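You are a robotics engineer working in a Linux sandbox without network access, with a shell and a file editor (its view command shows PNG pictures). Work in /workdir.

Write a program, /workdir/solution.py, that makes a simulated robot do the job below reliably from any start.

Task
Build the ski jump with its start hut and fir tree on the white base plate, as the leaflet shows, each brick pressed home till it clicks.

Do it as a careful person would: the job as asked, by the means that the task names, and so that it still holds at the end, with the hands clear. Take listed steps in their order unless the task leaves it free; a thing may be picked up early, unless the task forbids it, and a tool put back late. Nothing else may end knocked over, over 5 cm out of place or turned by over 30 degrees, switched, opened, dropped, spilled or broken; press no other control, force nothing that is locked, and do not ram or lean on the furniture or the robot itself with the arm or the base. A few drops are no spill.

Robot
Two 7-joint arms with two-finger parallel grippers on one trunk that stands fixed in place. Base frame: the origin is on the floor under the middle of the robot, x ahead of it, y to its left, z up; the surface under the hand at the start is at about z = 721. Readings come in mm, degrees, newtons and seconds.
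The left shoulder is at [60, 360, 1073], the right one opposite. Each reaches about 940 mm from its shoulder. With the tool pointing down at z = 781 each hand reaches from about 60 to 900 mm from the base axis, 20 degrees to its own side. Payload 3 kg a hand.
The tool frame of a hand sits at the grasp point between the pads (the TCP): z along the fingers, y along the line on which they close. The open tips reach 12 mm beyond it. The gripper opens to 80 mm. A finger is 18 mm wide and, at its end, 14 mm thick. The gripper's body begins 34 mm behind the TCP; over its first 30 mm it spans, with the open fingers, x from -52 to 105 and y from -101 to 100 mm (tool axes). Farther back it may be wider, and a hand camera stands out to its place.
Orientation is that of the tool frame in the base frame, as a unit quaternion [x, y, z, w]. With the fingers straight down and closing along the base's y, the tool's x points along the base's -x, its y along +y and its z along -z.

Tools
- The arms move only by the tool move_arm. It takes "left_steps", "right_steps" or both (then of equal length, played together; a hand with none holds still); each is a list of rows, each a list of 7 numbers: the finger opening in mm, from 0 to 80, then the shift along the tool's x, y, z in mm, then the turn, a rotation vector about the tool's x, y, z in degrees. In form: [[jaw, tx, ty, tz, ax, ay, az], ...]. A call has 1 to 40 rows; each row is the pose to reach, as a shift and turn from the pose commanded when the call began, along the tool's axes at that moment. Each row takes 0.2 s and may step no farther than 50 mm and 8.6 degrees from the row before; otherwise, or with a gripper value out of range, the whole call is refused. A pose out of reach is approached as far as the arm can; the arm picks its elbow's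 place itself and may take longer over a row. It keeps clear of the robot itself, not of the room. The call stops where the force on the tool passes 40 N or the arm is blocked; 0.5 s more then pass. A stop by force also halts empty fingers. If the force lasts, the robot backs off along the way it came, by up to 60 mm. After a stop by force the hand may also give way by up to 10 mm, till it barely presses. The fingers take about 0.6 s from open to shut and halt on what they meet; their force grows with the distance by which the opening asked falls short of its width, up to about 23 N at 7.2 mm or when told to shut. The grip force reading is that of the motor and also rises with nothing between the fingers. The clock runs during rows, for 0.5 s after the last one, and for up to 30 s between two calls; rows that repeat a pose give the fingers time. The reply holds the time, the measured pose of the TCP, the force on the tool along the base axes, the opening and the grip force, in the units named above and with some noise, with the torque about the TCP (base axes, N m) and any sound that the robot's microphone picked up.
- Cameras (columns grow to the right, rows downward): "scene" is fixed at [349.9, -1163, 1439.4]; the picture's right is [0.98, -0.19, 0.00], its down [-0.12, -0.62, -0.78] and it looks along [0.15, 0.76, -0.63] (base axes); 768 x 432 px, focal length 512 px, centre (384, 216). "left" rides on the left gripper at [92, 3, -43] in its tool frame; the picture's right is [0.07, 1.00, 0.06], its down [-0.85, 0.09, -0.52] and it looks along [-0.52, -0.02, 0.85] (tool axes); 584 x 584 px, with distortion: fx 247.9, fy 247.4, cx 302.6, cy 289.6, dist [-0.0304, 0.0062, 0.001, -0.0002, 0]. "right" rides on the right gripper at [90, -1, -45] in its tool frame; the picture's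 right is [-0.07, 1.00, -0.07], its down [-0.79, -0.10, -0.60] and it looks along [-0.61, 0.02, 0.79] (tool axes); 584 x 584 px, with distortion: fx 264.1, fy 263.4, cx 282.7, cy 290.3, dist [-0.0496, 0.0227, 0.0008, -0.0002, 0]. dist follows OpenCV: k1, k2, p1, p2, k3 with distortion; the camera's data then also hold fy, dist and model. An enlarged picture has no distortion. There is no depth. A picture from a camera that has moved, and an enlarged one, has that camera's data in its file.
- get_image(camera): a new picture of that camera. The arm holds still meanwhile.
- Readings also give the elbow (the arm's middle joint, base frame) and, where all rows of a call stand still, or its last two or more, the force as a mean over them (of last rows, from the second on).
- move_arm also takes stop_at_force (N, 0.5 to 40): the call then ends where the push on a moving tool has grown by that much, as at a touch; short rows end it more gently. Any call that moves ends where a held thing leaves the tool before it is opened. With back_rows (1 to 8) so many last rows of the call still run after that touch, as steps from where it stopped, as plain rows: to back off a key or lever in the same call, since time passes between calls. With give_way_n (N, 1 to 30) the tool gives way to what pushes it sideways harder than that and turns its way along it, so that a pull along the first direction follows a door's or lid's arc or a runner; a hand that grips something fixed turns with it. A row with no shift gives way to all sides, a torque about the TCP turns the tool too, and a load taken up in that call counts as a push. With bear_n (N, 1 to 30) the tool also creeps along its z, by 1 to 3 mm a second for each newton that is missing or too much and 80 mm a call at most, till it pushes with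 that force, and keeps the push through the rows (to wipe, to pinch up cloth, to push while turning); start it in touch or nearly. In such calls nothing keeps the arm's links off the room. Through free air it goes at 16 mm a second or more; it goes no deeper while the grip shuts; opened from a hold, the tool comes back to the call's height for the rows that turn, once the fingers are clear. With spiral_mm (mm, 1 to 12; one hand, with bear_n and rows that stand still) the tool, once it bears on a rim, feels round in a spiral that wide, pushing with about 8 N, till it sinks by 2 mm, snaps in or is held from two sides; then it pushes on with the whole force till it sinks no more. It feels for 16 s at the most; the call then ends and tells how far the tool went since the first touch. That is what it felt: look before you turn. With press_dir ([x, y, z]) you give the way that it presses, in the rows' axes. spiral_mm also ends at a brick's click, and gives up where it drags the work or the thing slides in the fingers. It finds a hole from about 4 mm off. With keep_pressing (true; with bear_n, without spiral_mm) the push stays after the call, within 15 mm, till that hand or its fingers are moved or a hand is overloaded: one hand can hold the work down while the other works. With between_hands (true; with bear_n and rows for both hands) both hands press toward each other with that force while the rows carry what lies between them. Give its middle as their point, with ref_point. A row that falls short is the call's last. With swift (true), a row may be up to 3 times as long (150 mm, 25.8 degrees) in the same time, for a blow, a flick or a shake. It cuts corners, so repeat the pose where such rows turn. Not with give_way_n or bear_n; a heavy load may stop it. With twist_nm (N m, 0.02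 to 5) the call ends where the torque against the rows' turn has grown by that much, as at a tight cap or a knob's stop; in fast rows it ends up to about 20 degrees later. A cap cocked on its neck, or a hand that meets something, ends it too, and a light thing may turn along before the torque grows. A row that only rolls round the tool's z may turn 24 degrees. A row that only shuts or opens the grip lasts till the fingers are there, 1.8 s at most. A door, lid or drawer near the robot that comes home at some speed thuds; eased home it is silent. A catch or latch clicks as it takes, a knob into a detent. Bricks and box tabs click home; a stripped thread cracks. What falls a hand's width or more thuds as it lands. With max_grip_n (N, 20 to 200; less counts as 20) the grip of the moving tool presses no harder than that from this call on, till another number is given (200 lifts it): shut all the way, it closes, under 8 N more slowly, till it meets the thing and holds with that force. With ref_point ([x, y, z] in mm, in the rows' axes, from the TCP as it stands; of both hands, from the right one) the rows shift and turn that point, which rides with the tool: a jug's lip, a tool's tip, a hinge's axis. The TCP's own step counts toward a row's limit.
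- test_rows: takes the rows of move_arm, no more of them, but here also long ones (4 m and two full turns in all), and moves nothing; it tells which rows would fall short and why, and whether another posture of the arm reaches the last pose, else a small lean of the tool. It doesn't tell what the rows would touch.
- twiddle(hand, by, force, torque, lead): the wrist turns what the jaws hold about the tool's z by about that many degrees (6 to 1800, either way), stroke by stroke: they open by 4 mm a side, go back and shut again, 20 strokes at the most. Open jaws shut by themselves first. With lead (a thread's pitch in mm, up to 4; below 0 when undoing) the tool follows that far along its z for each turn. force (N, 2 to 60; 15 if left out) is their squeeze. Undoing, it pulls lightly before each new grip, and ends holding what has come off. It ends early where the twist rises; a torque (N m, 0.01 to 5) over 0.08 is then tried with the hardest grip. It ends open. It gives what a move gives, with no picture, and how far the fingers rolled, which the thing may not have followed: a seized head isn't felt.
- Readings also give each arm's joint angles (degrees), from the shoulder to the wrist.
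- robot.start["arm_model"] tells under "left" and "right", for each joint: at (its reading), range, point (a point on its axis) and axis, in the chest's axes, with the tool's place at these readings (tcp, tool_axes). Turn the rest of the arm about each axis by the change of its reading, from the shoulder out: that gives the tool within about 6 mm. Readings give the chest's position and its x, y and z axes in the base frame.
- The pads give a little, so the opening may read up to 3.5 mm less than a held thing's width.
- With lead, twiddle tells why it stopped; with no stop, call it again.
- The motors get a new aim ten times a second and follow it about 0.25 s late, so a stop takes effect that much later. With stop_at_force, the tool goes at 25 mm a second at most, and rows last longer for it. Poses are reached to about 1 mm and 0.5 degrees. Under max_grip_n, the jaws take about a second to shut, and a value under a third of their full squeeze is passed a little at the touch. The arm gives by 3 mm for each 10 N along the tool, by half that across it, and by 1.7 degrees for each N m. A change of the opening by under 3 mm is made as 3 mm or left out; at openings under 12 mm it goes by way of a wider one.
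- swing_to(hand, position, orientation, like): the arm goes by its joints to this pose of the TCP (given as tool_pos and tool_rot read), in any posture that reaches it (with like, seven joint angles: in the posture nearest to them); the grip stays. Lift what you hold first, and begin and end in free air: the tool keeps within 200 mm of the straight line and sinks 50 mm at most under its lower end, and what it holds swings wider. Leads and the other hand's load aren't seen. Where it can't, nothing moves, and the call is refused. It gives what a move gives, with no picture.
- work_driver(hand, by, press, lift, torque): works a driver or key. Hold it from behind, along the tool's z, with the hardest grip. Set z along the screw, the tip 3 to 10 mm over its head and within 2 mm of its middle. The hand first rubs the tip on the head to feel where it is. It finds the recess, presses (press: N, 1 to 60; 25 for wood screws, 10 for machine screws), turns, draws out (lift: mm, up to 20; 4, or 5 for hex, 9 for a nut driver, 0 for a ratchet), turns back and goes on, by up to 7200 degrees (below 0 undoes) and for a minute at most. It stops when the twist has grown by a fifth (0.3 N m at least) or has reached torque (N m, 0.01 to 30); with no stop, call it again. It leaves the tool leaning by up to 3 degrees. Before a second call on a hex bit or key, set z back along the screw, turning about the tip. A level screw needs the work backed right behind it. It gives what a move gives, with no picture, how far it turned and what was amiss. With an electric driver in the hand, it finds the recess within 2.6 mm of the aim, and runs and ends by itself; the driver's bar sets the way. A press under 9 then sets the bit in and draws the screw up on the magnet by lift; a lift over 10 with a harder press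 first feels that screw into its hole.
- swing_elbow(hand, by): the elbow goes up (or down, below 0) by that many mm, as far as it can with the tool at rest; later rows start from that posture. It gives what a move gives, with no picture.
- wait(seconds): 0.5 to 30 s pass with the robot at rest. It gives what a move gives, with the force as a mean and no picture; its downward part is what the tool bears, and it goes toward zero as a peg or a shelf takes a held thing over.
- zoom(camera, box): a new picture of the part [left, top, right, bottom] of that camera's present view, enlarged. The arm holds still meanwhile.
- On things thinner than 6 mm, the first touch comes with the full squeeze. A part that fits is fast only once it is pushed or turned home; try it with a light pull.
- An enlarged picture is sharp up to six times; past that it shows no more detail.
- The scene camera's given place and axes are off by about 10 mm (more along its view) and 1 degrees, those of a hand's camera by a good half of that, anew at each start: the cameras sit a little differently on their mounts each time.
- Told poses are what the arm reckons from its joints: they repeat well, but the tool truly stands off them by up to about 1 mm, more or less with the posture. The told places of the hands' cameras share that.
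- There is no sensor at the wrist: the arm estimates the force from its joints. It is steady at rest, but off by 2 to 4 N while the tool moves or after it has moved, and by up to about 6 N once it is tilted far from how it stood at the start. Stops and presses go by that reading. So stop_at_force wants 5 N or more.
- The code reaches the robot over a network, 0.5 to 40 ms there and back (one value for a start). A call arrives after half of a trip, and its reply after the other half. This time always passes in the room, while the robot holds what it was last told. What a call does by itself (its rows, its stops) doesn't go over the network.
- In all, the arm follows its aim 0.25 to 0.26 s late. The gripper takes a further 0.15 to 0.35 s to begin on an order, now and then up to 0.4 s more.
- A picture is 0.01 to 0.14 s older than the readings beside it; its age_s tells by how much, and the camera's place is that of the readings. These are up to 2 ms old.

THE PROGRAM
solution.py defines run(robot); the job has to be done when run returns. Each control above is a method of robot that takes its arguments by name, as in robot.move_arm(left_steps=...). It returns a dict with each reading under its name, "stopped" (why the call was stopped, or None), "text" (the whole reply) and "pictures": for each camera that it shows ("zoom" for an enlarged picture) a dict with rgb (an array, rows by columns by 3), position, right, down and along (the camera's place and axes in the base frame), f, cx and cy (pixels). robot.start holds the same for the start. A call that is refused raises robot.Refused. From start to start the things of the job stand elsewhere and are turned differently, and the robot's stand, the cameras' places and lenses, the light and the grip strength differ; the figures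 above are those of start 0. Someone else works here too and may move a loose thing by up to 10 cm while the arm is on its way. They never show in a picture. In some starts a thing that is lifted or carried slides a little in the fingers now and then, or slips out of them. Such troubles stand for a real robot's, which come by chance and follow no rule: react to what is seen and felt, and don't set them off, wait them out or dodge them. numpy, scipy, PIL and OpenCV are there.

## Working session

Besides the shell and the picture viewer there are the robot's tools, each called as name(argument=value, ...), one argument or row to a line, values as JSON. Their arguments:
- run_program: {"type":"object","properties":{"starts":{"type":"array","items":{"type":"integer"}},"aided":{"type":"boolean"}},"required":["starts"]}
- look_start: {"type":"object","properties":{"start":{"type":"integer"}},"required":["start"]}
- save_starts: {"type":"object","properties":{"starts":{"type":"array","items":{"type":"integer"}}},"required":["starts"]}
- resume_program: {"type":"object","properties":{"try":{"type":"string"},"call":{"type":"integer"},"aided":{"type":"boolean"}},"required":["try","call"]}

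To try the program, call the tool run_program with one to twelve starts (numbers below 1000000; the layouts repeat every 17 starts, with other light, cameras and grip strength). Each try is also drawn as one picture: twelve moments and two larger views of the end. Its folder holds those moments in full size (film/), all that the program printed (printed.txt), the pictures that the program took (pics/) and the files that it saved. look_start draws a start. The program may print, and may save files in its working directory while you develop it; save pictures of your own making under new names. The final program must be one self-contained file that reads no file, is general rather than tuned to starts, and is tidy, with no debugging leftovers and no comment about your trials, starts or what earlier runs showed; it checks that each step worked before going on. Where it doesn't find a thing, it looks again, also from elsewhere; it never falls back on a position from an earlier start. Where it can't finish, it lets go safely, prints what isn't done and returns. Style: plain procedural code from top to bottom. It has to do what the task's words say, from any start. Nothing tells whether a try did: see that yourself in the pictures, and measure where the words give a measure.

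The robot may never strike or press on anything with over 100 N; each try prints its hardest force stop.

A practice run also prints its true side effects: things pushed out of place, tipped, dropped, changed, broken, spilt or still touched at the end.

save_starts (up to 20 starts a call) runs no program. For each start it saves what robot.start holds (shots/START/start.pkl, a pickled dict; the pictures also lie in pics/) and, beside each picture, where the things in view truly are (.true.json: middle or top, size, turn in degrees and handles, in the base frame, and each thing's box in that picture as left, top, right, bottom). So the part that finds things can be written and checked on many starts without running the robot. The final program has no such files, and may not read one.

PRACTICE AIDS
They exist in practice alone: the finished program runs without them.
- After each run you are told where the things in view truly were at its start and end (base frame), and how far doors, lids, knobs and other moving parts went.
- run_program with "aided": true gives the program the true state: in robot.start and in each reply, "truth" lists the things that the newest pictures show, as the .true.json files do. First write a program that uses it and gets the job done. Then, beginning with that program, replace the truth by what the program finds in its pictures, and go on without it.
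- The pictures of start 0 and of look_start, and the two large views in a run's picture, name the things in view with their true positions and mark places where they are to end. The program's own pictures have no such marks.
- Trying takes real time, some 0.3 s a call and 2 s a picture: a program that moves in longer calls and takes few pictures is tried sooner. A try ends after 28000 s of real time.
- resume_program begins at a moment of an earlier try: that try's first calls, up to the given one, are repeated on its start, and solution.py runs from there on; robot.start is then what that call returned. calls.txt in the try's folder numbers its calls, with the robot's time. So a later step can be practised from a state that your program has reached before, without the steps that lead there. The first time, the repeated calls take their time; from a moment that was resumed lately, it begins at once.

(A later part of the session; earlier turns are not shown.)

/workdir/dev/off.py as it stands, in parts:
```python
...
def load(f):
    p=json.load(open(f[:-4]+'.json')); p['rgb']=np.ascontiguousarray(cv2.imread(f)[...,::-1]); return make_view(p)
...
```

View /workdir/runs/045_start1000/film/09_426s.png

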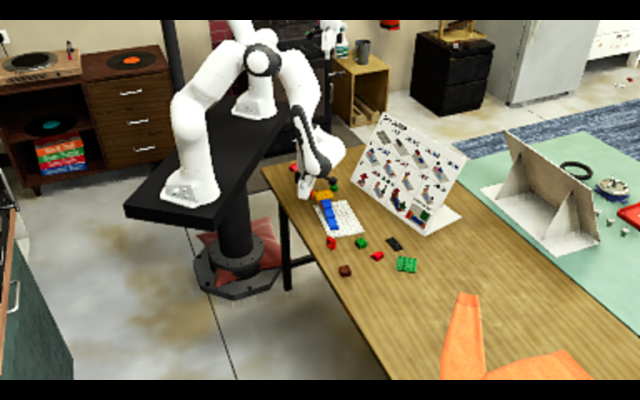

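```bash
cd /workdir && python - <<'EOF'
t=open('runs/045_start1000/printed.txt').read().split('\nSTEP ')
for k in (9,10):
    print('STEP',k-1)
    print('\n'.join([l for l in t[k].split('\n') if l.strip().startswith(('at ','take','put','swu','swi'))][:22]))
EOF
cat dev/x_res.py
```

```text
STEP 8
  take 3x4 plate [ 295.55 -136.83  723.      0.      0.    137.43] twist -41 cost 1.95 jaw 78 up [ 0.  0. -1.]
     at [ 294. -137.  792.] off [-1.2 -0.3  0.8  0.2  0.2  0.1] tw -41 [ 23.   8.  14. 167. -21.   5.  11.]
     at [ 530. -322.  829.] off [-1.4 -0.7 -0.2  0.1  0.1  0.1] tw -108 [ 10.  15.  -5. 143.   3.  23.  61.]
     at [ 530. -324.  835.] off [-1.7 -0.5  0.1 -0.1  0.1 -0.2] tw -108 [ 10.  14.  -5. 143.   3.  24.  61.]
STEP 9
  take 2x2 slope [ 451.24 -302.31  723.      0.      0.    122.68] twist -111 cost 0.19 jaw 45 up [-0.34  0.   -0.94]
     at [ 449. -300.  794.] off [-0.7 -0.2  0.6  0.1 -0.1  0.2] tw -111 [ 56.  19. -47. 155. -50.   6. 119.]
     at [ 456. -254.  792.] off [-0.8 -0.3  0.3  0.2  0.2  0.2] tw -60 [ 60.  29. -51. 157. -45. -24.  63.]
  put down [ 459.57 -253.18  723.      0.      0.    180.  ] up 1.0 [-0.34  0.   -0.94]
  take 2x2 slope [ 459.57 -253.18  723.      0.      0.    180.  ] twist 120 cost 1.62 jaw 46 up [ 0.  0. -1.]
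     at [ 458. -253.  791.] off [-1.2  0.1  0.   0.1  0.1 -0.1] tw 120 [  24.   34.  -13.  118. -165.  -30.    0.]
     at [ 469. -271.  824.] off [-140.7  181.6   47.8    0.1   -0.9   53.6] tw 86 [  27.   30.  -19.  119. -162.  -33.   -0.]
     at [ 457. -254.  794.] off [ 0.2 -0.5 -0.4 -0.2 -0.2 -0.3] tw 120 [  30.   34.  -20.  120. -158.  -30.   -5.]
  put down [ 457.13 -253.18  723.     -0.     -0.   -180.  ] up 1.0 [ 0.  0. -1.]
  take 2x2 slope [ 457.13 -253.18  723.     -0.     -0.   -180.  ] twist 120 cost 2.62 jaw 46 up [ 0.  0. -1.]
     at [ 457. -254.  790.] off [-0.3 -0.8 -0.9 -0.2 -0.2 -0.3] tw 120 [  35.   35.  -27.  120. -150.  -31.  -13.]
     at [ 467. -271.  827.] off [-143.3  182.1   51.5   -0.5   -1.2   53.5] tw 86 [  28.   29.  -20.  120. -162.  -33.    1.]
     at [ 457. -254.  793.] off [ 0.2 -0.3 -0.2 -0.2  0.2 -0.3] tw 120 [  31.   34.  -22.  119. -157.  -31.   -7.]
  put down [ 456.19 -253.18  723.     -0.     -0.   -180.  ] up 1.0 [ 0.  0. -1.]
  take 2x2 slope [ 456.19 -253.18  723.     -0.     -0.   -180.  ] twist 120 cost 3.62 jaw 46 up [ 0.  0. -1.]
     at [ 456. -254.  791.] off [-0.1 -0.7 -0.3 -0.3  0.2 -0.3] tw 120 [  33.   35.  -24.  120. -153.  -31.  -10.]
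     at [ 470. -277.  827.] off [-140.   176.1   51.    -0.1   -1.4   51.6] tw 86 [  26.   29.  -20.  119. -162.  -33.    1.]
     at [ 456. -253.  794.] off [-0.4 -0.2 -0.1 -0.2  0.2  0.2] tw 120 [  31.   34.  -22.  119. -156.  -31.   -8.]
  put down [ 456.48 -253.18  723.     -0.     -0.   -180.  ] up 1.0 [ 0.  0. -1.]
  take 2x2 slope [ 456.48 -253.18  723.     -0.     -0.   -180.  ] twist 120 cost 4.62 jaw 46 up [ 0.  0. -1.]
     at [ 456. -254.  791.] off [ 0.  -0.5 -0.3 -0.2  0.2  0.2] tw 120 [  36.   36.  -28.  120. -149.  -32.  -15.]
     at [ 470. -277.  827.] off [-140.1  176.1   51.2   -0.6   -1.1   52.2] tw 86 [  26.   29.  -18.  119. -164.  -33.    3.]

def resumed(robot, path, upto):
    import pickle
    job = pickle.load(open('/workdir/runs/' + path, 'rb'))
    r = robot.get_image(camera="right")
    job.update(robot=robot, reply=robot.start, tool=measured(robot.start), aim=measured(robot.start), lens=r["pictures"]["right"],
               jaw=robot.start["right_opening"], held=None)
    job["model"] = job["model"][:1] + [(SHAPES[s[1]], seat_of(s)) for s in STEPS[:upto]]
    return job

def poke(job, i, j, z, side, most=30, tilt=0):
    T = job["plate"] @ level(PITCH * (i - 6), PITCH * (j - 4), z, side) @ hand_pose([0, 0, 0], 0)
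    if abs(twist_of(T)) > 100: T = T @ level(yaw=180)
    T = T @ motion([0, 0, 0, 0, tilt, 0]) @ level(9 * np.sign(tilt), 0, -TIP)
    print("POKE", i, j, z, round(twist_of(T)), clearance(hand_points(job, 0), T, model_parts(job), 1))
    travel(job, raised(T, 25), 0)
    move(job, [raised(T, 3)], stride=5, hold=1)
    rest = job["force"]
    while (job["force"] - rest)[2] < most and job["aim"][2, 3] > T[2, 3] - 14 and miss_of(job, T)[2] > -2 and not job["reply"]["stopped"]:
        move(job, [raised(job["aim"], -1.2)])
        print(round(miss_of(job, T)[2], 1), round((job["force"] - rest)[2]), end=" | ")
    move(job, [raised(T, 0)], hold=1)
    move(job, [raised(T, 25)], stride=10)

def pull(job, step, side, tip, width, dx=0):
    T = job["plate"] @ seat_of(step) @ level(yaw=side) @ hand_pose([dx, 0, TIP + tip], 0)
    if strain_of(T) > 1: T = T @ level(yaw=180)
    print("PULL", step, clearance(hand_points(job, width + 8), T, model_parts(job), 1))
    travel(job, raised(T, 35), width + 8)
    move(job, [T], stride=5, hold=1, stop_at_force=8)
    move(job, [T], 0, hold=1)
    rest = job["force"]
    for k in range(1, 9):
        move(job, [raised(T, 1.2 * k)], hold=1)
        print("    ", miss_of(job, T)[:3], job["force"] - rest, job["reply"]["right_opening"])
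    r = job["robot"].get_image(camera="scene")
    for t in r["truth"]:
        if norm(np.array(t["centre"][:2]) - job["plate"][:2, 3]) < 120: print("     ", t["name"][:24], t["foot_top_z"], t["tilt"])
    return T
```

```bash
cd /workdir && python - <<'EOF'
import glob,re,numpy as np,pickle
A=[]
for d in sorted(glob.glob('runs/0[34]*')):
    try: t=open(d+'/printed.txt').read()
    except: continue
    rows=[]
    for l in t.split('\n'):
        if l.strip().startswith('at ['):
            b=re.findall(r'\[([^\]]*)\]',l)
            if len(b)==3:
                rows.append(np.r_[[float(x) for x in ' '.join(b).split()],float(l.split('tw')[1].split()[0])])
    if not rows: continue
    r=np.array(rows); A.append(r)
    short=np.linalg.norm(r[:,3:9],axis=1)>8
    odd=(abs(r[:,13])>90)|(r[:,14]<0)
    if odd.any(): print(d,len(r),'short',short.sum(),'odd',odd.sum(),'both',(odd&short).sum(), r[odd][:2,9:16].astype(int).tolist())
A=np.vstack(A); print(len(A))
for j in range(7): print(j+1,np.percentile(A[:,9+j],[0,0.5,2,50,98,99.5,100]))
s=pickle.load(open(sorted(glob.glob('shots/*/start.pkl'))[0],'rb'))
m=s['arm_model']['right']
print([j['range'] for j in (m['joints'] if isinstance(m,dict) and 'joints' in m else m)])
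EOF
```

```text
runs/030_start104 74 short 1 odd 1 both 0 [[-40, 30, 32, 156, 16, -30, -32]]
runs/030_start106 100 short 2 odd 2 both 0 [[-2, 27, 34, 145, 39, -7, -69], [81, 28, -35, 143, -129, 34, -1]]
runs/030_start114 72 short 1 odd 1 both 0 [[57, 47, -40, 126, -28, -19, -116]]
runs/031_start108 86 short 0 odd 1 both 0 [[-138, -16, 151, 165, 7, -8, 38]]
runs/031_start112 65 short 0 odd 4 both 0 [[16, 23, 4, 147, -23, -2, 12], [-51, 51, 58, 140, -141, 28, -86]]
runs/031_start115 184 short 3 odd 3 both 0 [[-64, 47, 62, 144, 61, -24, -110], [19, 58, -43, 112, -26, -25, -117]]
runs/031_start116 84 short 2 odd 2 both 0 [[5, 45, -12, 112, -35, -15, -143], [60, 21, -35, 145, 163, 8, -141]]
runs/036_start113 97 short 1 odd 1 both 0 [[8, 52, -8, 99, -31, -6, -142]]
runs/036_start115 147 short 16 odd 1 both 0 [[-72, 78, 75, 142, -94, 71, -201]]
runs/039_start120 72 short 0 odd 1 both 0 [[-8, 28, 38, 160, 2, -25, -40]]
runs/039_start121 70 short 1 odd 2 both 0 [[-52, 36, 46, 154, 33, -32, -51], [29, 18, -20, 160, 38, -5, 12]]
runs/039_start126 75 short 0 odd 2 both 0 [[-28, 38, 11, 125, -17, -6, -184], [-36, 54, 18, 99, -26, -3, -183]]
runs/039_start127 82 short 1 odd 4 both 0 [[-41, 33, 38, 143, 10, -12, -52], [-1, 50, 14, 100, -76, -3, -128]]
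runs/039_start128 63 short 0 odd 2 both 0 [[-11, 44, -21, 115, -67, -29, -129], [-41, 44, 22, 106, -132, -2, -77]]
runs/039_start129 74 short 1 odd 1 both 0 [[25, 22, 3, 147, 21, -2, -23]]
runs/039_start130 74 short 0 odd 1 both 0 [[10, 50, -10, 102, -33, -8, -140]]
runs/039_start132 72 short 0 odd 2 both 0 [[-57, 57, 38, 96, -148, 4, -77], [-57, 57, 38, 96, -148, 4, -77]]
runs/040_start134 71 short 0 odd 1 both 0 [[26, 11, -1, 170, -26, -1, 23]]
runs/041_start143 71 short 0 odd 1 both 0 [[-3, 62, -27, 88, -61, -32, -116]]
runs/041_start144 94 short 1 odd 2 both 0 [[-35, 51, 17, 103, -31, -4, -176], [-20, 51, 9, 99, -42, -4, -154]]
runs/041_start145 75 short 2 odd 2 both 1 [[-28, 42, 4, 120, -34, -18, -167], [0, 44, -24, 118, -59, -29, -129]]
runs/041_start146 71 short 0 odd 2 both 0 [[-15, 38, 46, 149, 40, -33, -53], [0, 32, 30, 148, 26, -27, -35]]
runs/041_start147 65 short 0 odd 1 both 0 [[8, 50, -10, 100, -46, -7, -128]]
runs/041_start148 110 short 0 odd 1 both 0 [[55, 50, -44, 120, -49, -19, -97]]
runs/043_start148 71 short 0 odd 2 both 0 [[51, 48, -39, 121, -38, -18, -109], [47, 41, -17, 122, 47, -6, -12]]
runs/043_start149 69 short 0 odd 2 both 0 [[-53, 58, 34, 90, -150, -1, -73], [-51, 57, 31, 90, -148, -3, -73]]
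runs/043_start205 98 short 0 odd 2 both 0 [[-69, 87, 65, 91, -163, 19, -94], [-37, 53, 19, 100, -29, -3, -180]]
runs/043_start216 91 short 3 odd 1 both 0 [[50, 38, -20, 130, 22, -9, 14]]
runs/043_start217 72 short 0 odd 2 both 0 [[-16, 51, -14, 106, -53, -32, -142], [-18, 51, -11, 106, -53, -30, -144]]
runs/045_start1000 79 short 12 odd 38 both 12 [[10, 48, -22, 104, -69, -18, -106], [60, 29, -51, 157, -45, -24, 63]]
runs/045_start1005 92 short 4 odd 4 both 1 [[-31, 27, 21, 156, 6, -28, -21], [-76, 78, 77, 140, -92, 72, -207]]
runs/045_start1011 74 short 0 odd 2 both 0 [[-42, 34, 40, 142, 18, -11, -59], [1, 50, 13, 100, -74, -4, -129]]
5383
1 [-164.   -147.36  -81.    -10.     53.     67.09  145.  ]
2 [-99.   -71.09 -51.    26.    70.    77.    88.  ]
3 [-131.    -59.    -40.     12.     80.    113.27  151.  ]
4 [ 24.    48.91  56.   124.   163.   171.   174.  ]
5 [-165.   -152.09  -61.     -5.     47.     67.    163.  ]
6 [-33. -31.   2.  36.  79.  94. 103.]
7 [-209.   -184.   -165.    -47.     79.36   91.    119.  ]Traceback (most recent call last):
  File "<stdin>", line 21, in <module>
TypeError: string indices must be integers, not 'str'
```

```bash
cd /workdir && python - <<'EOF'
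import glob,re,numpy as np,pickle
s=pickle.load(open(sorted(glob.glob('shots/*/start.pkl'))[0],'rb'))
print(s['arm_model']['right'])
for d in sorted(glob.glob('runs/039*')+glob.glob('runs/04*')):
    try: t=open(d+'/printed.txt').read()
    except: continue
    L=t.split('\n')
    for i,l in enumerate(L):
        if l.strip().startswith('at ['):
            b=re.findall(r'\[([^\]]*)\]',l)
            r=np.array([float(x) for x in ' '.join(b).split()])
            if (np.linalg.norm(r[3:9])>8 or abs(r[13])>90) and '045_start1000' not in d:
                step=sum(m.startswith('STEP') for m in L[:i])-1
                print(d[5:].replace('start',''),step,r[:3].astype(int),'off',int(np.linalg.norm(r[3:9])),r[9:].astype(int), '|',L[i+1].split()[0])
EOF
```

```text
{'at': [-5.65, -42.84, -0.21, 160.32, -0.22, 62.53, -5.72], 'range': [[-164.0, 164.0], [-99.0, 99.0], [-164.0, 164.0], [6.0, 174.0], [-164.0, 164.0], [-33.0, 179.0], [-209.0, 119.0]], 'point': [[60.0, -360.0, 0.0], [60.0, -360.0, 0.0], [-153.8, -338.8, 231.7], [-93.7, -345.1, 287.8], [283.2, -383.1, 183.8], [283.2, -383.1, 183.8], [370.7, -392.0, 76.8]], 'axis': [[0.0, 0.0, 1.0], [0.0984, 0.9951, 0.0], [-0.6766, 0.0669, 0.7333], [0.1011, 0.9949, 0.0025], [0.8827, -0.0885, -0.4615], [0.0994, 0.9951, -0.0009], [-0.0003, -0.0009, -1.0]], 'slides': [False, False, False, False, False, False, False], 'tcp': [370.7, -392.1, -23.2], 'tool_axes': [[-1.0, -0.0003, 0.0003], [-0.0003, 1.0, -0.0009], [-0.0003, -0.0009, -1.0]]}
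039_121 0 [ 509 -431  806] off 16 [-64  28  48 142 -48  28 -65] | take
039_127 -1 [ 781 -261  874] off 13 [ 10  66  -1  40  -4  94 -14] | cal
039_128 8 [ 669 -484  796] off 1 [ -41   44   22  106 -132   -2  -77] | put
039_129 13 [365 -88 793] off 279 [ 21  16  16 153 -19  13 -78] | at
039_132 12 [ 710 -537  793] off 0 [ -57   57   38   96 -148    4  -77] | put
039_132 12 [ 710 -537  794] off 0 [ -57   57   38   96 -148    4  -77] | put
040_136 6 [ 482 -441  828] off 143 [-37  11  23 150 -13  20 -79] | at
040_136 13 [ 448 -357  871] off 85 [-46  -4  48 158   8  25  -8] | at
040_142 -1 [ 713 -680 1043] off 15 [-164  -71   89   68   73   98  -50] | search
041_141 3 [ 460 -151  796] off 370 [  7  19  17 145 -18  17 -26] | at
041_144 0 [ 832 -509  957] off 209 [ -7  66   0  30 -16  89 -71] | take
041_145 3 [ 639 -363  793] off 12 [ 13  32 -13 120  14  29  -3] | at
041_145 7 [ 676 -552  797] off 21 [ -28   42    4  120  -34  -18 -167] | no
043_149 12 [ 723 -554  794] off 0 [ -53   58   34   90 -150   -1  -73] | put
043_149 12 [ 722 -554  795] off 0 [ -51   57   31   90 -148   -3  -73] | put
043_205 11 [ 784 -498  805] off 0 [ -69   87   65   91 -163   19  -94] | put
043_216 7 [ 890 -545  831] off 57 [ -17   83   24   24  -36   63 -138] | at
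043_216 7 [ 886 -543  833] off 112 [ -17   82   24   25  -36   64 -135] | at
043_216 7 [ 884 -543  835] off 156 [ -16   81   22   25  -34   64 -131] | fallen
045_1005 0 [ 510 -430  805] off 16 [-68  30  51 141 -51  29 -63] | take
045_1005 0 [ 566 -351  785] off 37 [ -75   75   74  128  -88   69 -209] | at
045_1005 0 [ 492 -278  794] off 0 [ -76   78   77  140  -92   72 -207] | put
045_1005 0 [ 494 -278  786] off 382 [ -76   79   76  140  -93   72 -209] | swung
045_1005 0 [ 494 -278  792] off 377 [ -75   74   75  140  -90   68 -209] | swung
```

```bash
cd /workdir && dev/lg 045_start1004 8 | cut -c1-150 | head -22; echo; grep -E 'cal|felt' runs/045_start1005/printed.txt | tail -3 | cut -c1-200; dev/lg 045_start1005 0 | cut -c1-130 | head -120
```

```text
STEP ('yellow', '3x4 plate', 1.5, 2, 9, 90) 309.8
 take 3x4 plate [ 926.38 -471.71 725.85 0. 0. 134.67] twist 127 cost 5.05 jaw 78 up [ 0.57 0. -0.82]
 seen [ 0.02 -0.84 0.37 0. 0. 0.02] 0.92 227 61
 down [-0.35 0.51 -0.06 -0.04 0.1 0.22] [ 0.4 -0.6 1.1]
 shut 46.5 43.5 [ 0.5 -0.5 1.1]
 put down [ 771.74 -529.04 725.85 0. 0. 90. ] up 1.0 [ 0.57 0. -0.82]
 in hand [ 3.54 -0.11 -0.36 0.83 0.25 0.26] 0.62 11
 unload [-0.6 -0.8 3.5]
 take 3x4 plate [ 771.74 -529.04 725.85 0. 0. 90. ] twist 58 cost 1.51 jaw 62 up [ 0. 0. -1.]
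 seen [0.65 0.38 0.15 0. 0. 0.23] 0.41 6 -17
 refound [-0.36 -0.12 0. 0. 0. -0.01] 0.78
search [ 766.39 -518.96 725.85]
 new 3x4 plate [ 771. -543. 90.] 0.87 41 0.74 []
 take 3x4 plate [ 771.15 -542.59 725.85 0. 0. 90.25] twist -120 cost 1.95 jaw 62 up [ 0. 0. -1.]
 seen [ 0.49 -0.17 0.31 0. 0. 0.03] 0.88 196 39
 down [-0.3 -0.63 0.27 -0. 0.16 0.12] [ 0. -0.3 1.8]
 shut 46.5 44.0 [ 0.2 -0.2 1.5]
 model [ 0.65 0.46 -0.6 -0.31 -0.09 -0.16] 0.7 265 1176
 in hand [ 0.43 -0.17 -0.15 0.17 -0.2 0.08] 0.85 1
 slack 1.4 side -90 twist -8 [7.4, 17.7, 4.2, 136.8, -2.4, 25.6, -35.4]
 steer [-0.44 0.33 5.72 -0.1 0.19 0.05] [ 0.4 -0.3 -0.1]
 dab [-0.04 -0.17 3.62 -0.16 0.04 0.05] [-1.5 -1.7 7.3] aim [ 0.22 -0.16]

cal [ 614.75 -394.55  720.39   -0.36   -0.11  115.93]
calibrated [  -5.35    3.26   -4.81   -0.11    0.46   -0.57  614.64 -394.52  720.46  -64.09] [0.61 0.34 1.32 0.59 0.43 0.61] [0.21 0.17 0.15 0.05 0.02 0.05]
CHECK felt 0.3822578503237537
STEP ('grey', '2x4 brick', 2, 2, 0, 0) 77.0
 take 2x4 brick [ 823.91 -723.81 720.84 0. 0. 92.6 ] twist -17 cost 1.21 jaw 77 up [-0.45 0. -0.89]
 seen [-0.34 -0.71 -0.15 0. 0. 0.19] 0.73 109 33
 down [-0.43 -0.41 -0.45 -0.07 0.04 -0.14] [-1.5 1.1 -0.2]
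 shut 63.4 27.2 [-0.5 -0.4 0.5]
 put down [ 508.23 -429.13 720.84 0. 0. 90. ] up 1.0 [-0.45 0. -0.89]
 in hand [ 0.16 -0.1 0.11 -0.17 0.12 -0.38] 0.93 1
 unload [-1.1 0.4 -0.6]
 take 2x4 brick [ 508.23 -429.13 720.84 0. 0. 90. ] twist 54 cost 1.5 jaw 46 up [ 0. 0. -1.]
 take 2x4 brick [ 508.23 -429.13 720.84 0. 0. 90. ] twist -126 cost 1.99 jaw 46 up [ 0. 0. -1.]
 gone 2x4 brick [ 508.23 -429.13]
 new 2x4 brick [ 514. -426. 91.] 0.86 90 0.02 []
 take 2x4 brick [ 513.56 -426.43 720.84 0. 0. 91.19] twist -35 cost 2.09 jaw 78 up [ 0. 0. -1.]
 seen [ 0.3 0.32 -0.34 0. 0. -0.08] 0.8 140 49
 down [ 1.12 0.66 0. 0.34 0.12 -0.04] [-0.8 0.3 -0.2]
 shut 62.7 26.9 [-0.8 0.3 -0.3]
 model [-0.33 0.11 -0.17 0.03 0.1 -0.04] 0.68 45 735
 in hand [-0.36 0.34 0.02 -0.13 0.47 0.08] 0.81 1
 slack 4.6 side -90 twist -20 [-40.3, 33.2, 35.6, 133.1, -46.7, 26.5, 8.2]
 steer [-0.63 -0.15 4.51 -0.07 0.23 0.07] [-0.8 0.7 0.3]
 dab [ 0.17 -0.35 3.41 0.01 -0.1 0.21] [-2.8 0.1 10.5] aim [0.32 0.08]
 unload [-1.5 0.6 4.7]
 model [-0.01 0.22 0.02 0.02 0.07 0.03] 0.54 84 1299
 seated [-0.31 -0.59 3.22 0.37 -0.01 0. ] 0.76
 PRESS ('grey', '2x4 brick') [-64. -32. 41.8] False 1 134.4
 model [-0.06 -0.01 0.07 -0.01 0.1 0.02] 0.55 67 1190
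 press -7.7 [-0.62 0.18 4.08 -0.26 -0.41 0.08] [-4.8 -1.9 34.5]
 model [ 0.3 0.18 -0.09 0.04 0.08 -0.03] 0.55 98 1283
 seated [-0.42 -0.89 3.2 0.26 0.04 0.21] 0.77
 PRESS ('grey', '2x4 brick') [-64. -32. 41.8] False 1 146.9
 model [ 0.13 0.2 -0.11 0.03 0.11 0. ] 0.55 70 1194
 press -9.1 [-0.17 0.48 4.38 -0.15 -0.39 -0.04] [-3.3 -1. 34.8]
 model [ 0.1 0.14 0.04 0.05 0.08 -0.03] 0.56 102 1284
 seated [-0.56 -1.31 3.29 0.26 -0.06 0.42] 0.77
 PRESS ('grey', '2x4 brick') [-64. -32. 41.8] False 1 159.8
 model [-0.45 -0.07 -0.07 0.03 0.13 0.01] 0.55 72 1186
 press -8.1 [-0.3 0.22 4.31 -0.17 -0.27 0.12] [-3.8 -0.6 33.2]
 model [ 0.5 0.34 0.08 0.05 0.1 -0.08] 0.55 101 1284
 seated [-0.61 -1.29 3.26 0.31 0.04 0.44] 0.77
 PRESS ('grey', '2x4 brick') [-64. -32. 41.8] False 1 172.3
 model [-0.11 0.15 0.01 0.01 0.11 0.02] 0.55 73 1185
 press -8.0 [-0.56 0.2 4.32 -0.17 -0.27 0.04] [-3.6 -0.6 33.9]
 model [-0.06 0.25 0.01 0.04 0.11 0.01] 0.55 98 1282
 seated [-0.66 -1.53 3.26 0.25 -0.04 0.44] 0.75
 PRESS ('grey', '2x4 brick') [-64. -32. 41.8] False 1 185.2
 model [ 0.14 -0.26 0.07 0.01 0.12 -0. ] 0.55 65 1194
 press -8.9 [-0.28 0.18 4.24 -0.06 -0.25 0.03] [-2.4 -0.9 36. ]
 model [ 0.17 0.7 -0.03 0.07 0.09 -0.02] 0.55 107 1285
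 seated [-0.67 -1.6 3.27 0.29 -0. 0.47] 0.74
 PRESS ('grey', '2x4 brick') [-64. -32. 41.8] False 1 198.0
 model [-0.08 0.21 0.05 0.04 0.12 0.01] 0.54 63 1183
 press -8.3 [-0.95 0.25 4.13 -0.17 -0.27 -0.07] [-3.6 0.7 33.8]
 refound [ 0.9 -0.46 0. 0. 0. -0.01] 0.67
search [ 556.81 -354.42 720.84]
 fallen [ 558. -351. 740.] [-0.01 -0. 1. ] 0.82 133
 swung [2.5, 8.1, -2.7, 105.0, 0.4, 66.9, -45.1]
 take 2x4 brick [ 558.32 -351.19 730.34 0.45 -0.26 -63.3 ] twist 71 cost 1.52 jaw 46 up [-0. -0.01 -1. ]
 seen [-0.45 -0.18 0.67 -0.06 0.01 -0.08] 0.81 138 46
 down [-0.32 0.08 0.21 -0.1 -0.31 -0.2 ] [-0.8 1. 2. ]
 shut 30.7 27.3 [-0.8 0.9 2.1]
 model [-1.43 0.74 -0.73 0.14 0.24 -0.01] 0.76 72 869
 in hand [ 0.33 0.13 0.06 -0.22 0.45 0.2 ] 0.86 1
 slack 4.1 side 180 twist -111 [-74.1, 71.8, 71.3, 128.7, -86.5, 64.3, -208.3]
 steer [ -0.05 -0.11 7.03 0.23 0.49 -36.64] [ 0.2 0.6 -0.1]
 dab [ -0.15 0.29 8.13 -0.09 -0. -35.18] [ 0.6 -0.1 -0.1] aim [0.02 0.06]
 in hand [-0.14 -0.01 0.05 0.01 0.08 0.07] 0.85 1
 dab [ 0.05 0.29 8.13 -0.09 -0. -35.18] [ 0.6 -0.1 0. ] aim [ 0.1 -0.09]
 in hand [ 0.02 0.01 -0.01 -0. -0.01 0.01] 0.85 1
 dab [ 0.05 0.29 8.13 -0.09 -0. -35.18] [ 0.6 0. -0.1] aim [ 0.07 -0.23]
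 in hand [ 0.01 0. -0. 0.02 -0. 0. ] 0.86 1
 model [-0.2 0.36 0.32 0.1 0.19 0.07] 0.82 67 995
 in hand [ 0.05 -0.14 -0.03 -0.13 -0.02 -0.2 ] 0.85 1
 slack 4.0 side 180 twist -110 [-74.7, 74.0, 72.9, 128.3, -87.0, 67.4, -156.5]
 steer [ 0.35 -0.7 12.46 0.37 0.41 -88.86] [-1.3 -1. 1.1]
 dab [ 0.25 0.2 7.76 0.03 0.07 -44.18] [-1.5 0.7 1.6] aim [-0.18 0.35]
 in hand [ 0.03 0.1 -0. 0.05 -0.01 0.17] 0.83 1
 dab [ 0.45 -0.2 9.26 -0. 0.08 -35.77] [-1.4 0.9 -0.7] aim [-0.3 0.25]
 in hand [-0.1 0.04 0.02 0.07 0.03 0.03] 0.86 1
 dab [ 0.35 -0.1 9.16 -0. 0.08 -35.77] [-1.4 1. -0.7] aim [-0.53 0.36]
 in hand [-0. 0. 0.01 -0. 0.02 0.02] 0.85 1
 model [ 0.22 -0.28 -0. 0.28 0.14 -0.05] 0.87 35 972
 in hand [-0.11 -0.06 0.11 -0. -0.07 -0.16] 0.84 1
 slack 3.7 side 180 twist -111 [-75.0, 74.2, 73.2, 128.4, -86.7, 67.4, -125.3]
 steer [ -0.2 0.66 13.96 0.03 0.33 -119.81] [-2. 0.6 1. ]
 dab [ -0.6 1.06 9.26 0.01 0.14 -59.88] [-1.8 0.4 1.3] aim [ 0.1 -0.33]
 in hand [ 0.19 0.03 -0.15 0.04 0.06 0.13] 0.84 1
 dab [ -1. 0.56 13.26 0.1 0.07 -35.49] [-0.9 -0.2 0.2] aim [ 0.4 -0.86]
 in hand [-0.11 0.05 0.06 -0.02 0.01 0.04] 0.85 1
 dab [ -1. 0.66 13.36 0.1 0.07 -35.49] [-0.8 -0.3 0.2] aim [ 0.9 -1.14]
 in hand [ 0.01 -0.01 0. -0. 0. -0. ] 0.84 1
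 model [-0.13 0.15 0.19 0.13 0.01 -0.03] 0.88 31 951
 in hand [ 0.02 -0.05 -0. -0.03 -0.03 -0.09] 0.84 1
 slack 3.8 side 180 twist -111 [-74.9, 72.7, 73.1, 128.5, -85.3, 66.4, -102.6]
 steer [ -0.27 0.18 17.63 0.13 0.79 -142.65] [-0.3 1.2 0.7]
 dab [ -0.17 0.48 13.13 -0.13 0.28 -71.79] [-0.6 0.3 1.1] aim [ 0.13 -0.09]
 in hand [-0.21 0.03 0.08 0.09 0.12 0.01] 0.84 1
 dab [ -0.27 0.48 12.73 -0.05 0.05 -35.88] [-2.2 0.9 -0.2] aim [ 0.22 -0.33]
 in hand [ 0.23 0.01 -0.09 -0.07 -0.13 0.11] 0.83 1
 dab [ -0.27 0.58 13.93 -0.06 0.05 -34.99] [-1.3 -0.5 0.2] aim [ 0.35 -0.58]
 in hand [-0.01 0. -0.01 0.01 0.01 0.01] 0.84 1
 model [ 0.01 -0.13 0.11 0.05 0.12 0.04] 0.82 17 971
 in hand [ 0.15 -0.03 -0.07 -0.09 0.06 -0.2 ] 0.84 1
 slack 4.1 side 180 twist -111 [-74.8, 71.8, 72.8, 128.6, -84.9, 65.4, -85.3]
 steer [ 0.1 -1.47 18.17 0.19 0.67 -160.21] [-1.6 1.9 -0.7]
 dab [ -0.3 -2.27 13.37 -0.02 0.45 -79.95] [-1.3 0.4 0.2] aim [-0.05 0.73]
 in hand [-0.33 -0.05 0.12 0.06 0.04 -0.05] 0.84 1
 dab [ 0.4 -3.07 13.17 -0.05 0.27 -39.92] [-2. 1.9 0.1] aim [0.1 1.87]
 in hand [ 0.26 0.07 -0.08 -0.03 -0.13 0.25] 0.85 1
 dab [ 0.8 -3.47 14.47 -0.13 0.19 -35.92] [-3. 0.6 -0.3] aim [-0.11 3.4 ]
 in hand [-0.07 0. 0.02 0.04 0.03 0.01] 0.85 1
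 model [ 0.02 -0.04 0.06 0.09 0.04 0.07] 0.79 8 923
 in hand [ 0.13 -0.02 -0.05 0.01 -0. -0.19] 0.86 1
 slack 3.9 side 180 twist -111 [-74.5, 71.3, 72.6, 128.5, -84.3, 64.9, -69.6]
 steer [ 1.91 -0.5 19.22 -0.03 0.66 -176.01] [-0.8 1.9 0.9]
 dab [ 3.31 -0.3 14.72 0.13 0.58 -88.21] [-1.8 1. 1.4] aim [-0.96 0.25]
 in hand [-0.36 -0.11 0.15 -0.11 0.1 -0.05] 0.85 1
 dab [ 4.91 -0.8 14.92 0.11 0.42 -43.73] [-1.1 1.4 1.9] aim [-2.61 0.4 ]
 in hand [ 0.35 0.13 -0.13 0.11 -0.15 0.27] 0.84 1
 dab [ 6.11 -0.9 15.92 0.02 0.34 -36.3 ] [-1.4 1.2 -0.5] aim [-5.07 0.8 ]
 in hand [-0.06 -0. 0.01 -0.01 0.02 -0.01] 0.86 1
```

```bash
cd /workdir && dev/lg 045_start1005 0 | cut -c1-130 | tail -n 18; dev/lg 045_start1005 1 2 | cut -c1-130; dev/ck 045_start1005; python - <<'EOF'
import glob,re
# every set-in of a 2x4 brick gripped end to end
for d in sorted(glob.glob('runs/03[5-9]*')+glob.glob('runs/04*')):
    t=open(d+'/printed.txt').read()
    for k,s in enumerate(t.split('\nSTEP ')[1:]):
        if '2x4 brick' not in s.split('\n')[0]: continue
        sh=[l for l in s.split('\n') if l.strip().startswith('shut')]
        if sh and float(sh[-1].split()[1])>50:
            tail=s[s.rindex(sh[-1]):]
            print(d[5:],k,re.sub(r' +',' ',' | '.join(l.strip() for l in tail.split('\n') if l.strip().startswith(('seated','heard','STOP','dab'))))[:330])
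EOF
```

```text
 take 2x4 brick [ 484.69 -284.74 720.84 0. 0. 88.58] twist 34 cost 1.56 jaw 46 up [ 0. 0. -1.]
 gone 2x4 brick [ 484.69 -284.74]
 new 2x4 brick [ 479. -317. 72.] 0.88 -150 0.07 []
 take 2x4 brick [ 478.74 -316.97 720.84 0. 0. 72.32] twist 21 cost 1.89 jaw 42 up [ 0. 0. -1.]
 seen [ 0.05 -0.06 -0.14 0. 0. -0.05] 0.84 155 71
 down [0.82 0.07 0.1 0.19 0.14 0.41] [-1. 1.8 0.1]
 shut 30.7 27.1 [-1. 1.8 0.1]
 model [ 1.99 -0.45 -0.1 -0.1 0.04 -0.3 ] 0.82 64 472
 in hand [ 0.4 0.23 -0.27 0.11 -0.19 0.5 ] 0.85 1
 slack 4.4 side 180 twist -111 [30.8, 29.4, -25.1, 133.9, 32.9, 22.4, 41.8]
 steer [-0.22 -1.34 6.1 -0.21 -0.23 -0.1 ] [-1. 1.3 -0.5]
 dab [ 0.48 0.16 3. -0.38 0.15 -0.1 ] [-3. 0.6 5.8] aim [0.11 0.67]
 press -6.4 [ 0.48 0.06 2.6 -0.34 -0.01 -0.04] [-2.4 -0.1 22. ]
 heard click 
 press -8.2 [ 0.48 0.06 -0.2 -0.34 -0.01 -0.04] [-0.8 0.7 18.7]
 unload [-1.2 1.9 -0.3]
 model [-0.31 -0.87 -0.16 0.01 0.05 -0.23] 0.77 153 1204
 seated [ 0.46 -0.04 -0.37 -0.18 -0.22 -0.03] 0.81
STEP ('grey', '2x2 brick', 5, 2, 0, 0) 397.4
 take 2x2 brick [ 697.97 -665.42 720.84 0. 0. 28.9 ] twist 9 cost 1.47 jaw 46 up [ 0. 0. -1.]
 seen [ 0.51 -1.01 -0.07 0. 0. -0.29] 0.8 85 39
 down [ 1.72 -1.06 -0.93 0.17 0.28 0.26] [-0.7 1.3 1.8]
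 shut 30.7 27.6 [-0.7 1.3 1.9]
 model [-0.56 -0.1 0.41 0.06 -0.14 0.13] 0.82 52 955
 in hand [-0.53 -0.19 -0.3 -0.03 -0.12 0.23] 0.86 1
 slack 5.5 side 0 twist 74 [-11.9, 28.2, 6.8, 131.2, -9.2, 21.1, -112.5]
 steer [-0.19 -1.31 5.68 -0.13 0.15 -0.21] [-2.1 -0.1 -0.1]
 dab [-0.29 -0.41 2.68 -0.13 0.15 -0.21] [-2.8 0.3 4.7] aim [0.09 0.65]
 press -4.6 [-0.19 -0.21 0.08 -0.09 -0. -0.21] [-3.5 0.7 11.3]
 heard click 
 press -6.4 [ 0.01 -0.31 -0.42 -0.15 -0.1 -0.11] [-3.8 0.3 13.2]
 unload [-2.8 0.1 0.3]
 model [ 0.48 -0.06 -0.14 0.06 -0.11 -0.03] 0.75 129 1496
 seated [ 0.12 -0.16 -0.38 -0.49 -0.84 -0.03] 0.68
STEP ('red', '2x4 brick', 2, 2, 3, 0) 422.9
 take 2x4 brick [ 325.24 -100.75 720.84 0. 0. 116.1 ] twist 27 cost 1.36 jaw 46 up [ 0. 0. -1.]
 seen [ 0.42 0.34 -0.17 0. 0. -0.04] 0.81 144 57
 down [ 0.89 -0.51 1.27 -0.07 0.32 0.17] [-1.7 -0.3 -0.5]
 down [ 0.75 -0.68 0.27 0.02 0.25 0.17] [-1.2 -0.2 0.3] again
 shut 30.7 26.6 [-1.3 -0.2 0.2]
 model [ 0.79 -0.07 -0.13 -0.09 0.01 -0.09] 0.84 76 569
 in hand [ 0.89 0.19 -0.16 -0.07 -0.28 0.33] 0.84 1
 slack 23.3 side 180 twist -111 [30.1, 25.9, -25.4, 135.2, 27.7, 23.5, 45.7]
 steer [ 0.18 -1.35 5.72 -0.41 -0.18 -0.05] [-1.3 0.4 1.4]
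 dab [ 0.38 -0.25 3.02 0.07 -0.07 -0.05] [-3.8 0.5 4.5] aim [-0.09 0.68]
 press -6.4 [ 0.18 -0.45 2.52 0.04 -0.33 -0.05] [-3. -0.7 19.7]
 heard click 
 press -8.2 [ 0.38 -0.35 -0.38 0.01 -0.17 -0.05] [-0.6 -1.6 16.4]
 unload [-1.3 -1.1 0.8]
 model [-0.36 -1.06 -0.07 -0.02 0.08 -0.12] 0.8 177 1266
 seated [ 0.5 -0.04 -0.4 -0.25 -0.23 0.04] 0.86
045_start1005 0:-0.2(-0.4 .81) 1:-0.4(-0.4 .68) 2:-0.4(-0.4 .86) 3:-0.1(-0.4 .84) 4:-0.2(-0.1 .83) 5:-0.2(-0.2 .72) 6:-0.1(-0.4 .96) 7:-0.1(-0.9 .79) 8:-0.0(0.5 .8) 9:-0.2(-0.1 .88) 10:-0.1(-0.2 .84) 11:0.2(-0.1 .85) 12:-0.3(-0.6 .75) 13:0.1(-0.5 .7) 14:-0.7(-1.0 .83) 15:-0.0(0.2 .78) 16:0.9(-0.2 .8) 17:0.2(0.6 .82) 18:-0.5(-0.1 .79)
039_start121 0 dab [ 0.09 0.38 2.69 0.02 -0.18 0.13] [-1.3 -0.5 6.6] aim [0.26 0.06] | seated [ 0.03 0.87 2.21 0.42 -0.09 -0.13] 0.73 | heard click | seated [ 0.05 0.66 -0.8 -0.25 -0.3 -0.11] 0.71
039_start123 2 dab [ 0.65 -0.08 3.36 -0.02 -0.11 0.04] [0.5 3. 4.2] aim [-0.18 -0.06] | seated [-0.01 0.07 2.99 -0.41 -0.1 -0.07] 0.84 | heard click | seated [ 0.08 0.4 -0.41 0.11 -0.18 -0.2 ] 0.87
039_start124 2 dab [-0.05 -0.51 3.16 -0.21 0.06 -0.2 ] [-2.1 1.7 4.3] aim [0.57 0.35] | seated [ 0.03 0.03 2.85 -0.32 -0.39 -0.3 ] 0.84 | heard click | seated [ 0.03 0.22 -0.24 0.05 -0.12 -0.12] 0.85
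039_start127 2 dab [ 1.03 -0.06 4.02 -0.05 -0.29 -0.03] [0.4 0.1 3.4] aim [-0.37 0.03] | dab [-0.17 -0.16 3.02 -0.28 0.25 -0.03] [-0.9 -0.5 3. ] aim [-0.88 0.06] | seated [ 0.03 -0.01 3.01 -0.67 -0.17 -0.06] 0.86 | heard click | seated [-0.04 -0.07 0. -0.12 0.15 0.3 ] 0.87
039_start132 2 dab [ 0.02 0.06 3.25 0.21 0.05 -0.07] [-2.8 0. 9.1] aim [-0.06 0.02] | seated [-0.14 0.24 2.1 -0.51 0.06 0. ] 0.69 | heard click | seated [-0.06 0.32 -0.3 0.18 -0.04 0.17] 0.7
040_start131 2 dab [ 0.88 0.05 4.29 0.31 -0.07 0.09] [-1.6 -1.6 8.9] aim [-0.09 0.08] | dab [ 0.08 -0.15 3.99 0.06 -0.11 0.09] [-0.4 -1.9 5.1] aim [-0.53 0.05] | dab [-0.02 0.15 3.99 -0.16 0.02 0.09] [-3.7 -1.7 10.2] aim [-0.57 0.13] | dab [ 0.07 0.27 3.04 -0.02 -0.16 0.14] [-2.5 -0.9 7.7] aim [ 0.22 -0.03] | seated [ 0.09 -0.03 2.35 -0.8 -0.0
040_start133 2 dab [ 0.51 0.48 3.13 0.24 -0.04 -0.18] [-1.3 2.5 8.4] aim [ 0.04 -0.69] | seated [ 0.07 -0.06 3. -0.32 -0.41 -0.29] 0.81 | heard click | STOP 202.6 stopped in row 1 (right hand): the force on the tool passed its limit at 40 N (the readings are from after the stop); the commanded pose is now the measured one [ 539.8 -327.1 784.3]
040_start138 2 dab [ 0.65 0.05 3.15 -0.03 0.03 -0.13] [-2. 1.3 6.6] aim [-0.17 -0.22] | seated [-0.05 0.04 2.46 -0.41 -0.19 -0.02] 0.77 | heard click | seated [-0.04 0.25 -0.4 -0.19 -0.32 -0.11] 0.76
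040_start140 2 dab [-0.28 0.5 3.33 -0.16 0.04 -0.19] [-0.4 -0.6 6.6] aim [-0.21 0.25] | seated [-0.03 -0.36 3.32 -0.38 0.11 0.08] 0.83 | heard click | seated [-0.08 0.14 0.05 0.4 0.24 0.19] 0.83
041_start144 2 dab [ 0.37 -0.16 3.09 0. 0.13 -0.2 ] [-2.9 -0.9 6.5] aim [-0.08 0.03] | seated [-0.08 -0.1 2.79 -0.48 0.2 0.26] 0.76 | heard click | seated [-0.11 0.4 -0.46 -0.03 -0.01 0.17] 0.76
041_start148 2 dab [0.22 0.13 3.54 0.01 0.06 0.02] [-2.1 -0.4 6.2] aim [0.19 0.13] | seated [ 0. -0.34 2.9 -1.47 0.51 0.52] 0.68 | heard click | seated [ 0.09 0.92 -0.55 0.74 0.21 0.45] 0.69
043_start148 2 dab [ 0.52 0.41 3.17 -0.13 0.08 0.11] [-2.2 -0.8 6.7] aim [-0.01 -0.1 ] | seated [ 0.09 -0.3 2.75 -0.98 0.65 0.58] 0.67 | heard click | seated [ 0.21 0.56 -0.68 0.07 0.08 0.35] 0.69
043_start149 2 dab [ 0.05 -0.08 3.26 -0.09 -0.11 -0.06] [-1.6 -2.6 8.5] aim [0.17 0.04] | seated [ 0.18 -0.29 3.2 -0.26 -0.58 -0.25] 0.81 | heard click | seated [-0.1 0.19 -0.08 0.32 0.2 0.3 ] 0.82
043_start201 2 dab [-0.03 0.31 3.31 0.1 0.24 -0.08] [-2.2 0.5 5.8] aim [ 0.21 -0.15] | seated [-0.1 -0.17 2.98 -0.89 0.31 0.1 ] 0.75 | heard click | seated [-0.11 0.35 -0.27 0.25 -0.01 0.07] 0.78
043_start209 2 dab [ 1.27 0.45 4.11 -0.05 -0.04 -0.03] [-3.3 -0.2 10.3] aim [-0.39 -0.22] | dab [ 0.17 0.05 2.91 -0.02 -0.15 0.08] [-2.1 -0.5 6.2] aim [-1.02 -0.45] | seated [ 0.03 -0.05 3.07 -0.08 -0.28 -0.17] 0.83 | heard click | seated [-0.01 0.22 -0.12 0.27 -0.09 -0.08] 0.86
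043_start216 2 dab [ 0.79 0.17 4.06 -0.02 0.11 0.18] [-1.6 1.2 8.4] aim [0.36 0.11] | dab [-0.21 0.17 3.26 -0.21 -0.02 0.02] [-0.8 0.9 4.6] aim [-0.04 0.03] | seated [-0.01 -0.08 3.29 -0.63 -0.23 0.11] 0.86 | heard click | seated [-0.03 0.24 -0.13 0.21 -0.02 0.08] 0.86
043_start217 2 dab [-0.37 0.24 3.26 -0.16 -0.03 -0.03] [-0.3 -0.1 9.1] aim [-0.16 0.13] | seated [ 0.03 -0.05 3.06 -0.06 -0.46 -0.28] 0.85 | heard click | seated [ 0.02 0.03 -0.11 -0.2 -0.12 -0.08] 0.84
045_start1000 0 dab [ 0.11 -0.34 4.1 0.2 -0.1 0.18] [-1.7 -0.2 6.4] aim [0.2 0.17] | dab [-0.39 -0.44 4.1 0.2 -0.1 0.18] [-2.5 -1.2 6.7] aim [0.14 0.34] | dab [-0.29 0.46 3.4 -0.26 0.25 -0.4 ] [-2.4 -0.7 5.6] aim [0.34 0.56] | seated [ 0.08 0.48 2.84 -0.18 -0.27 0.01] 0.79 | heard click | seated [ 0.08 0.36 -0.39 -0.11 -0.15 -0.17] 0.77
045_start1000 2 dab [-0.29 -0.13 3.3 0.06 -0.12 -0.01] [-3. -1.3 6. ] aim [0.7 0.21] | seated [-0.06 -0.25 2.97 -0.63 0.07 0.07] 0.78 | heard click | seated [-0.03 0.34 -0.25 0.27 0.03 0.15] 0.79
```

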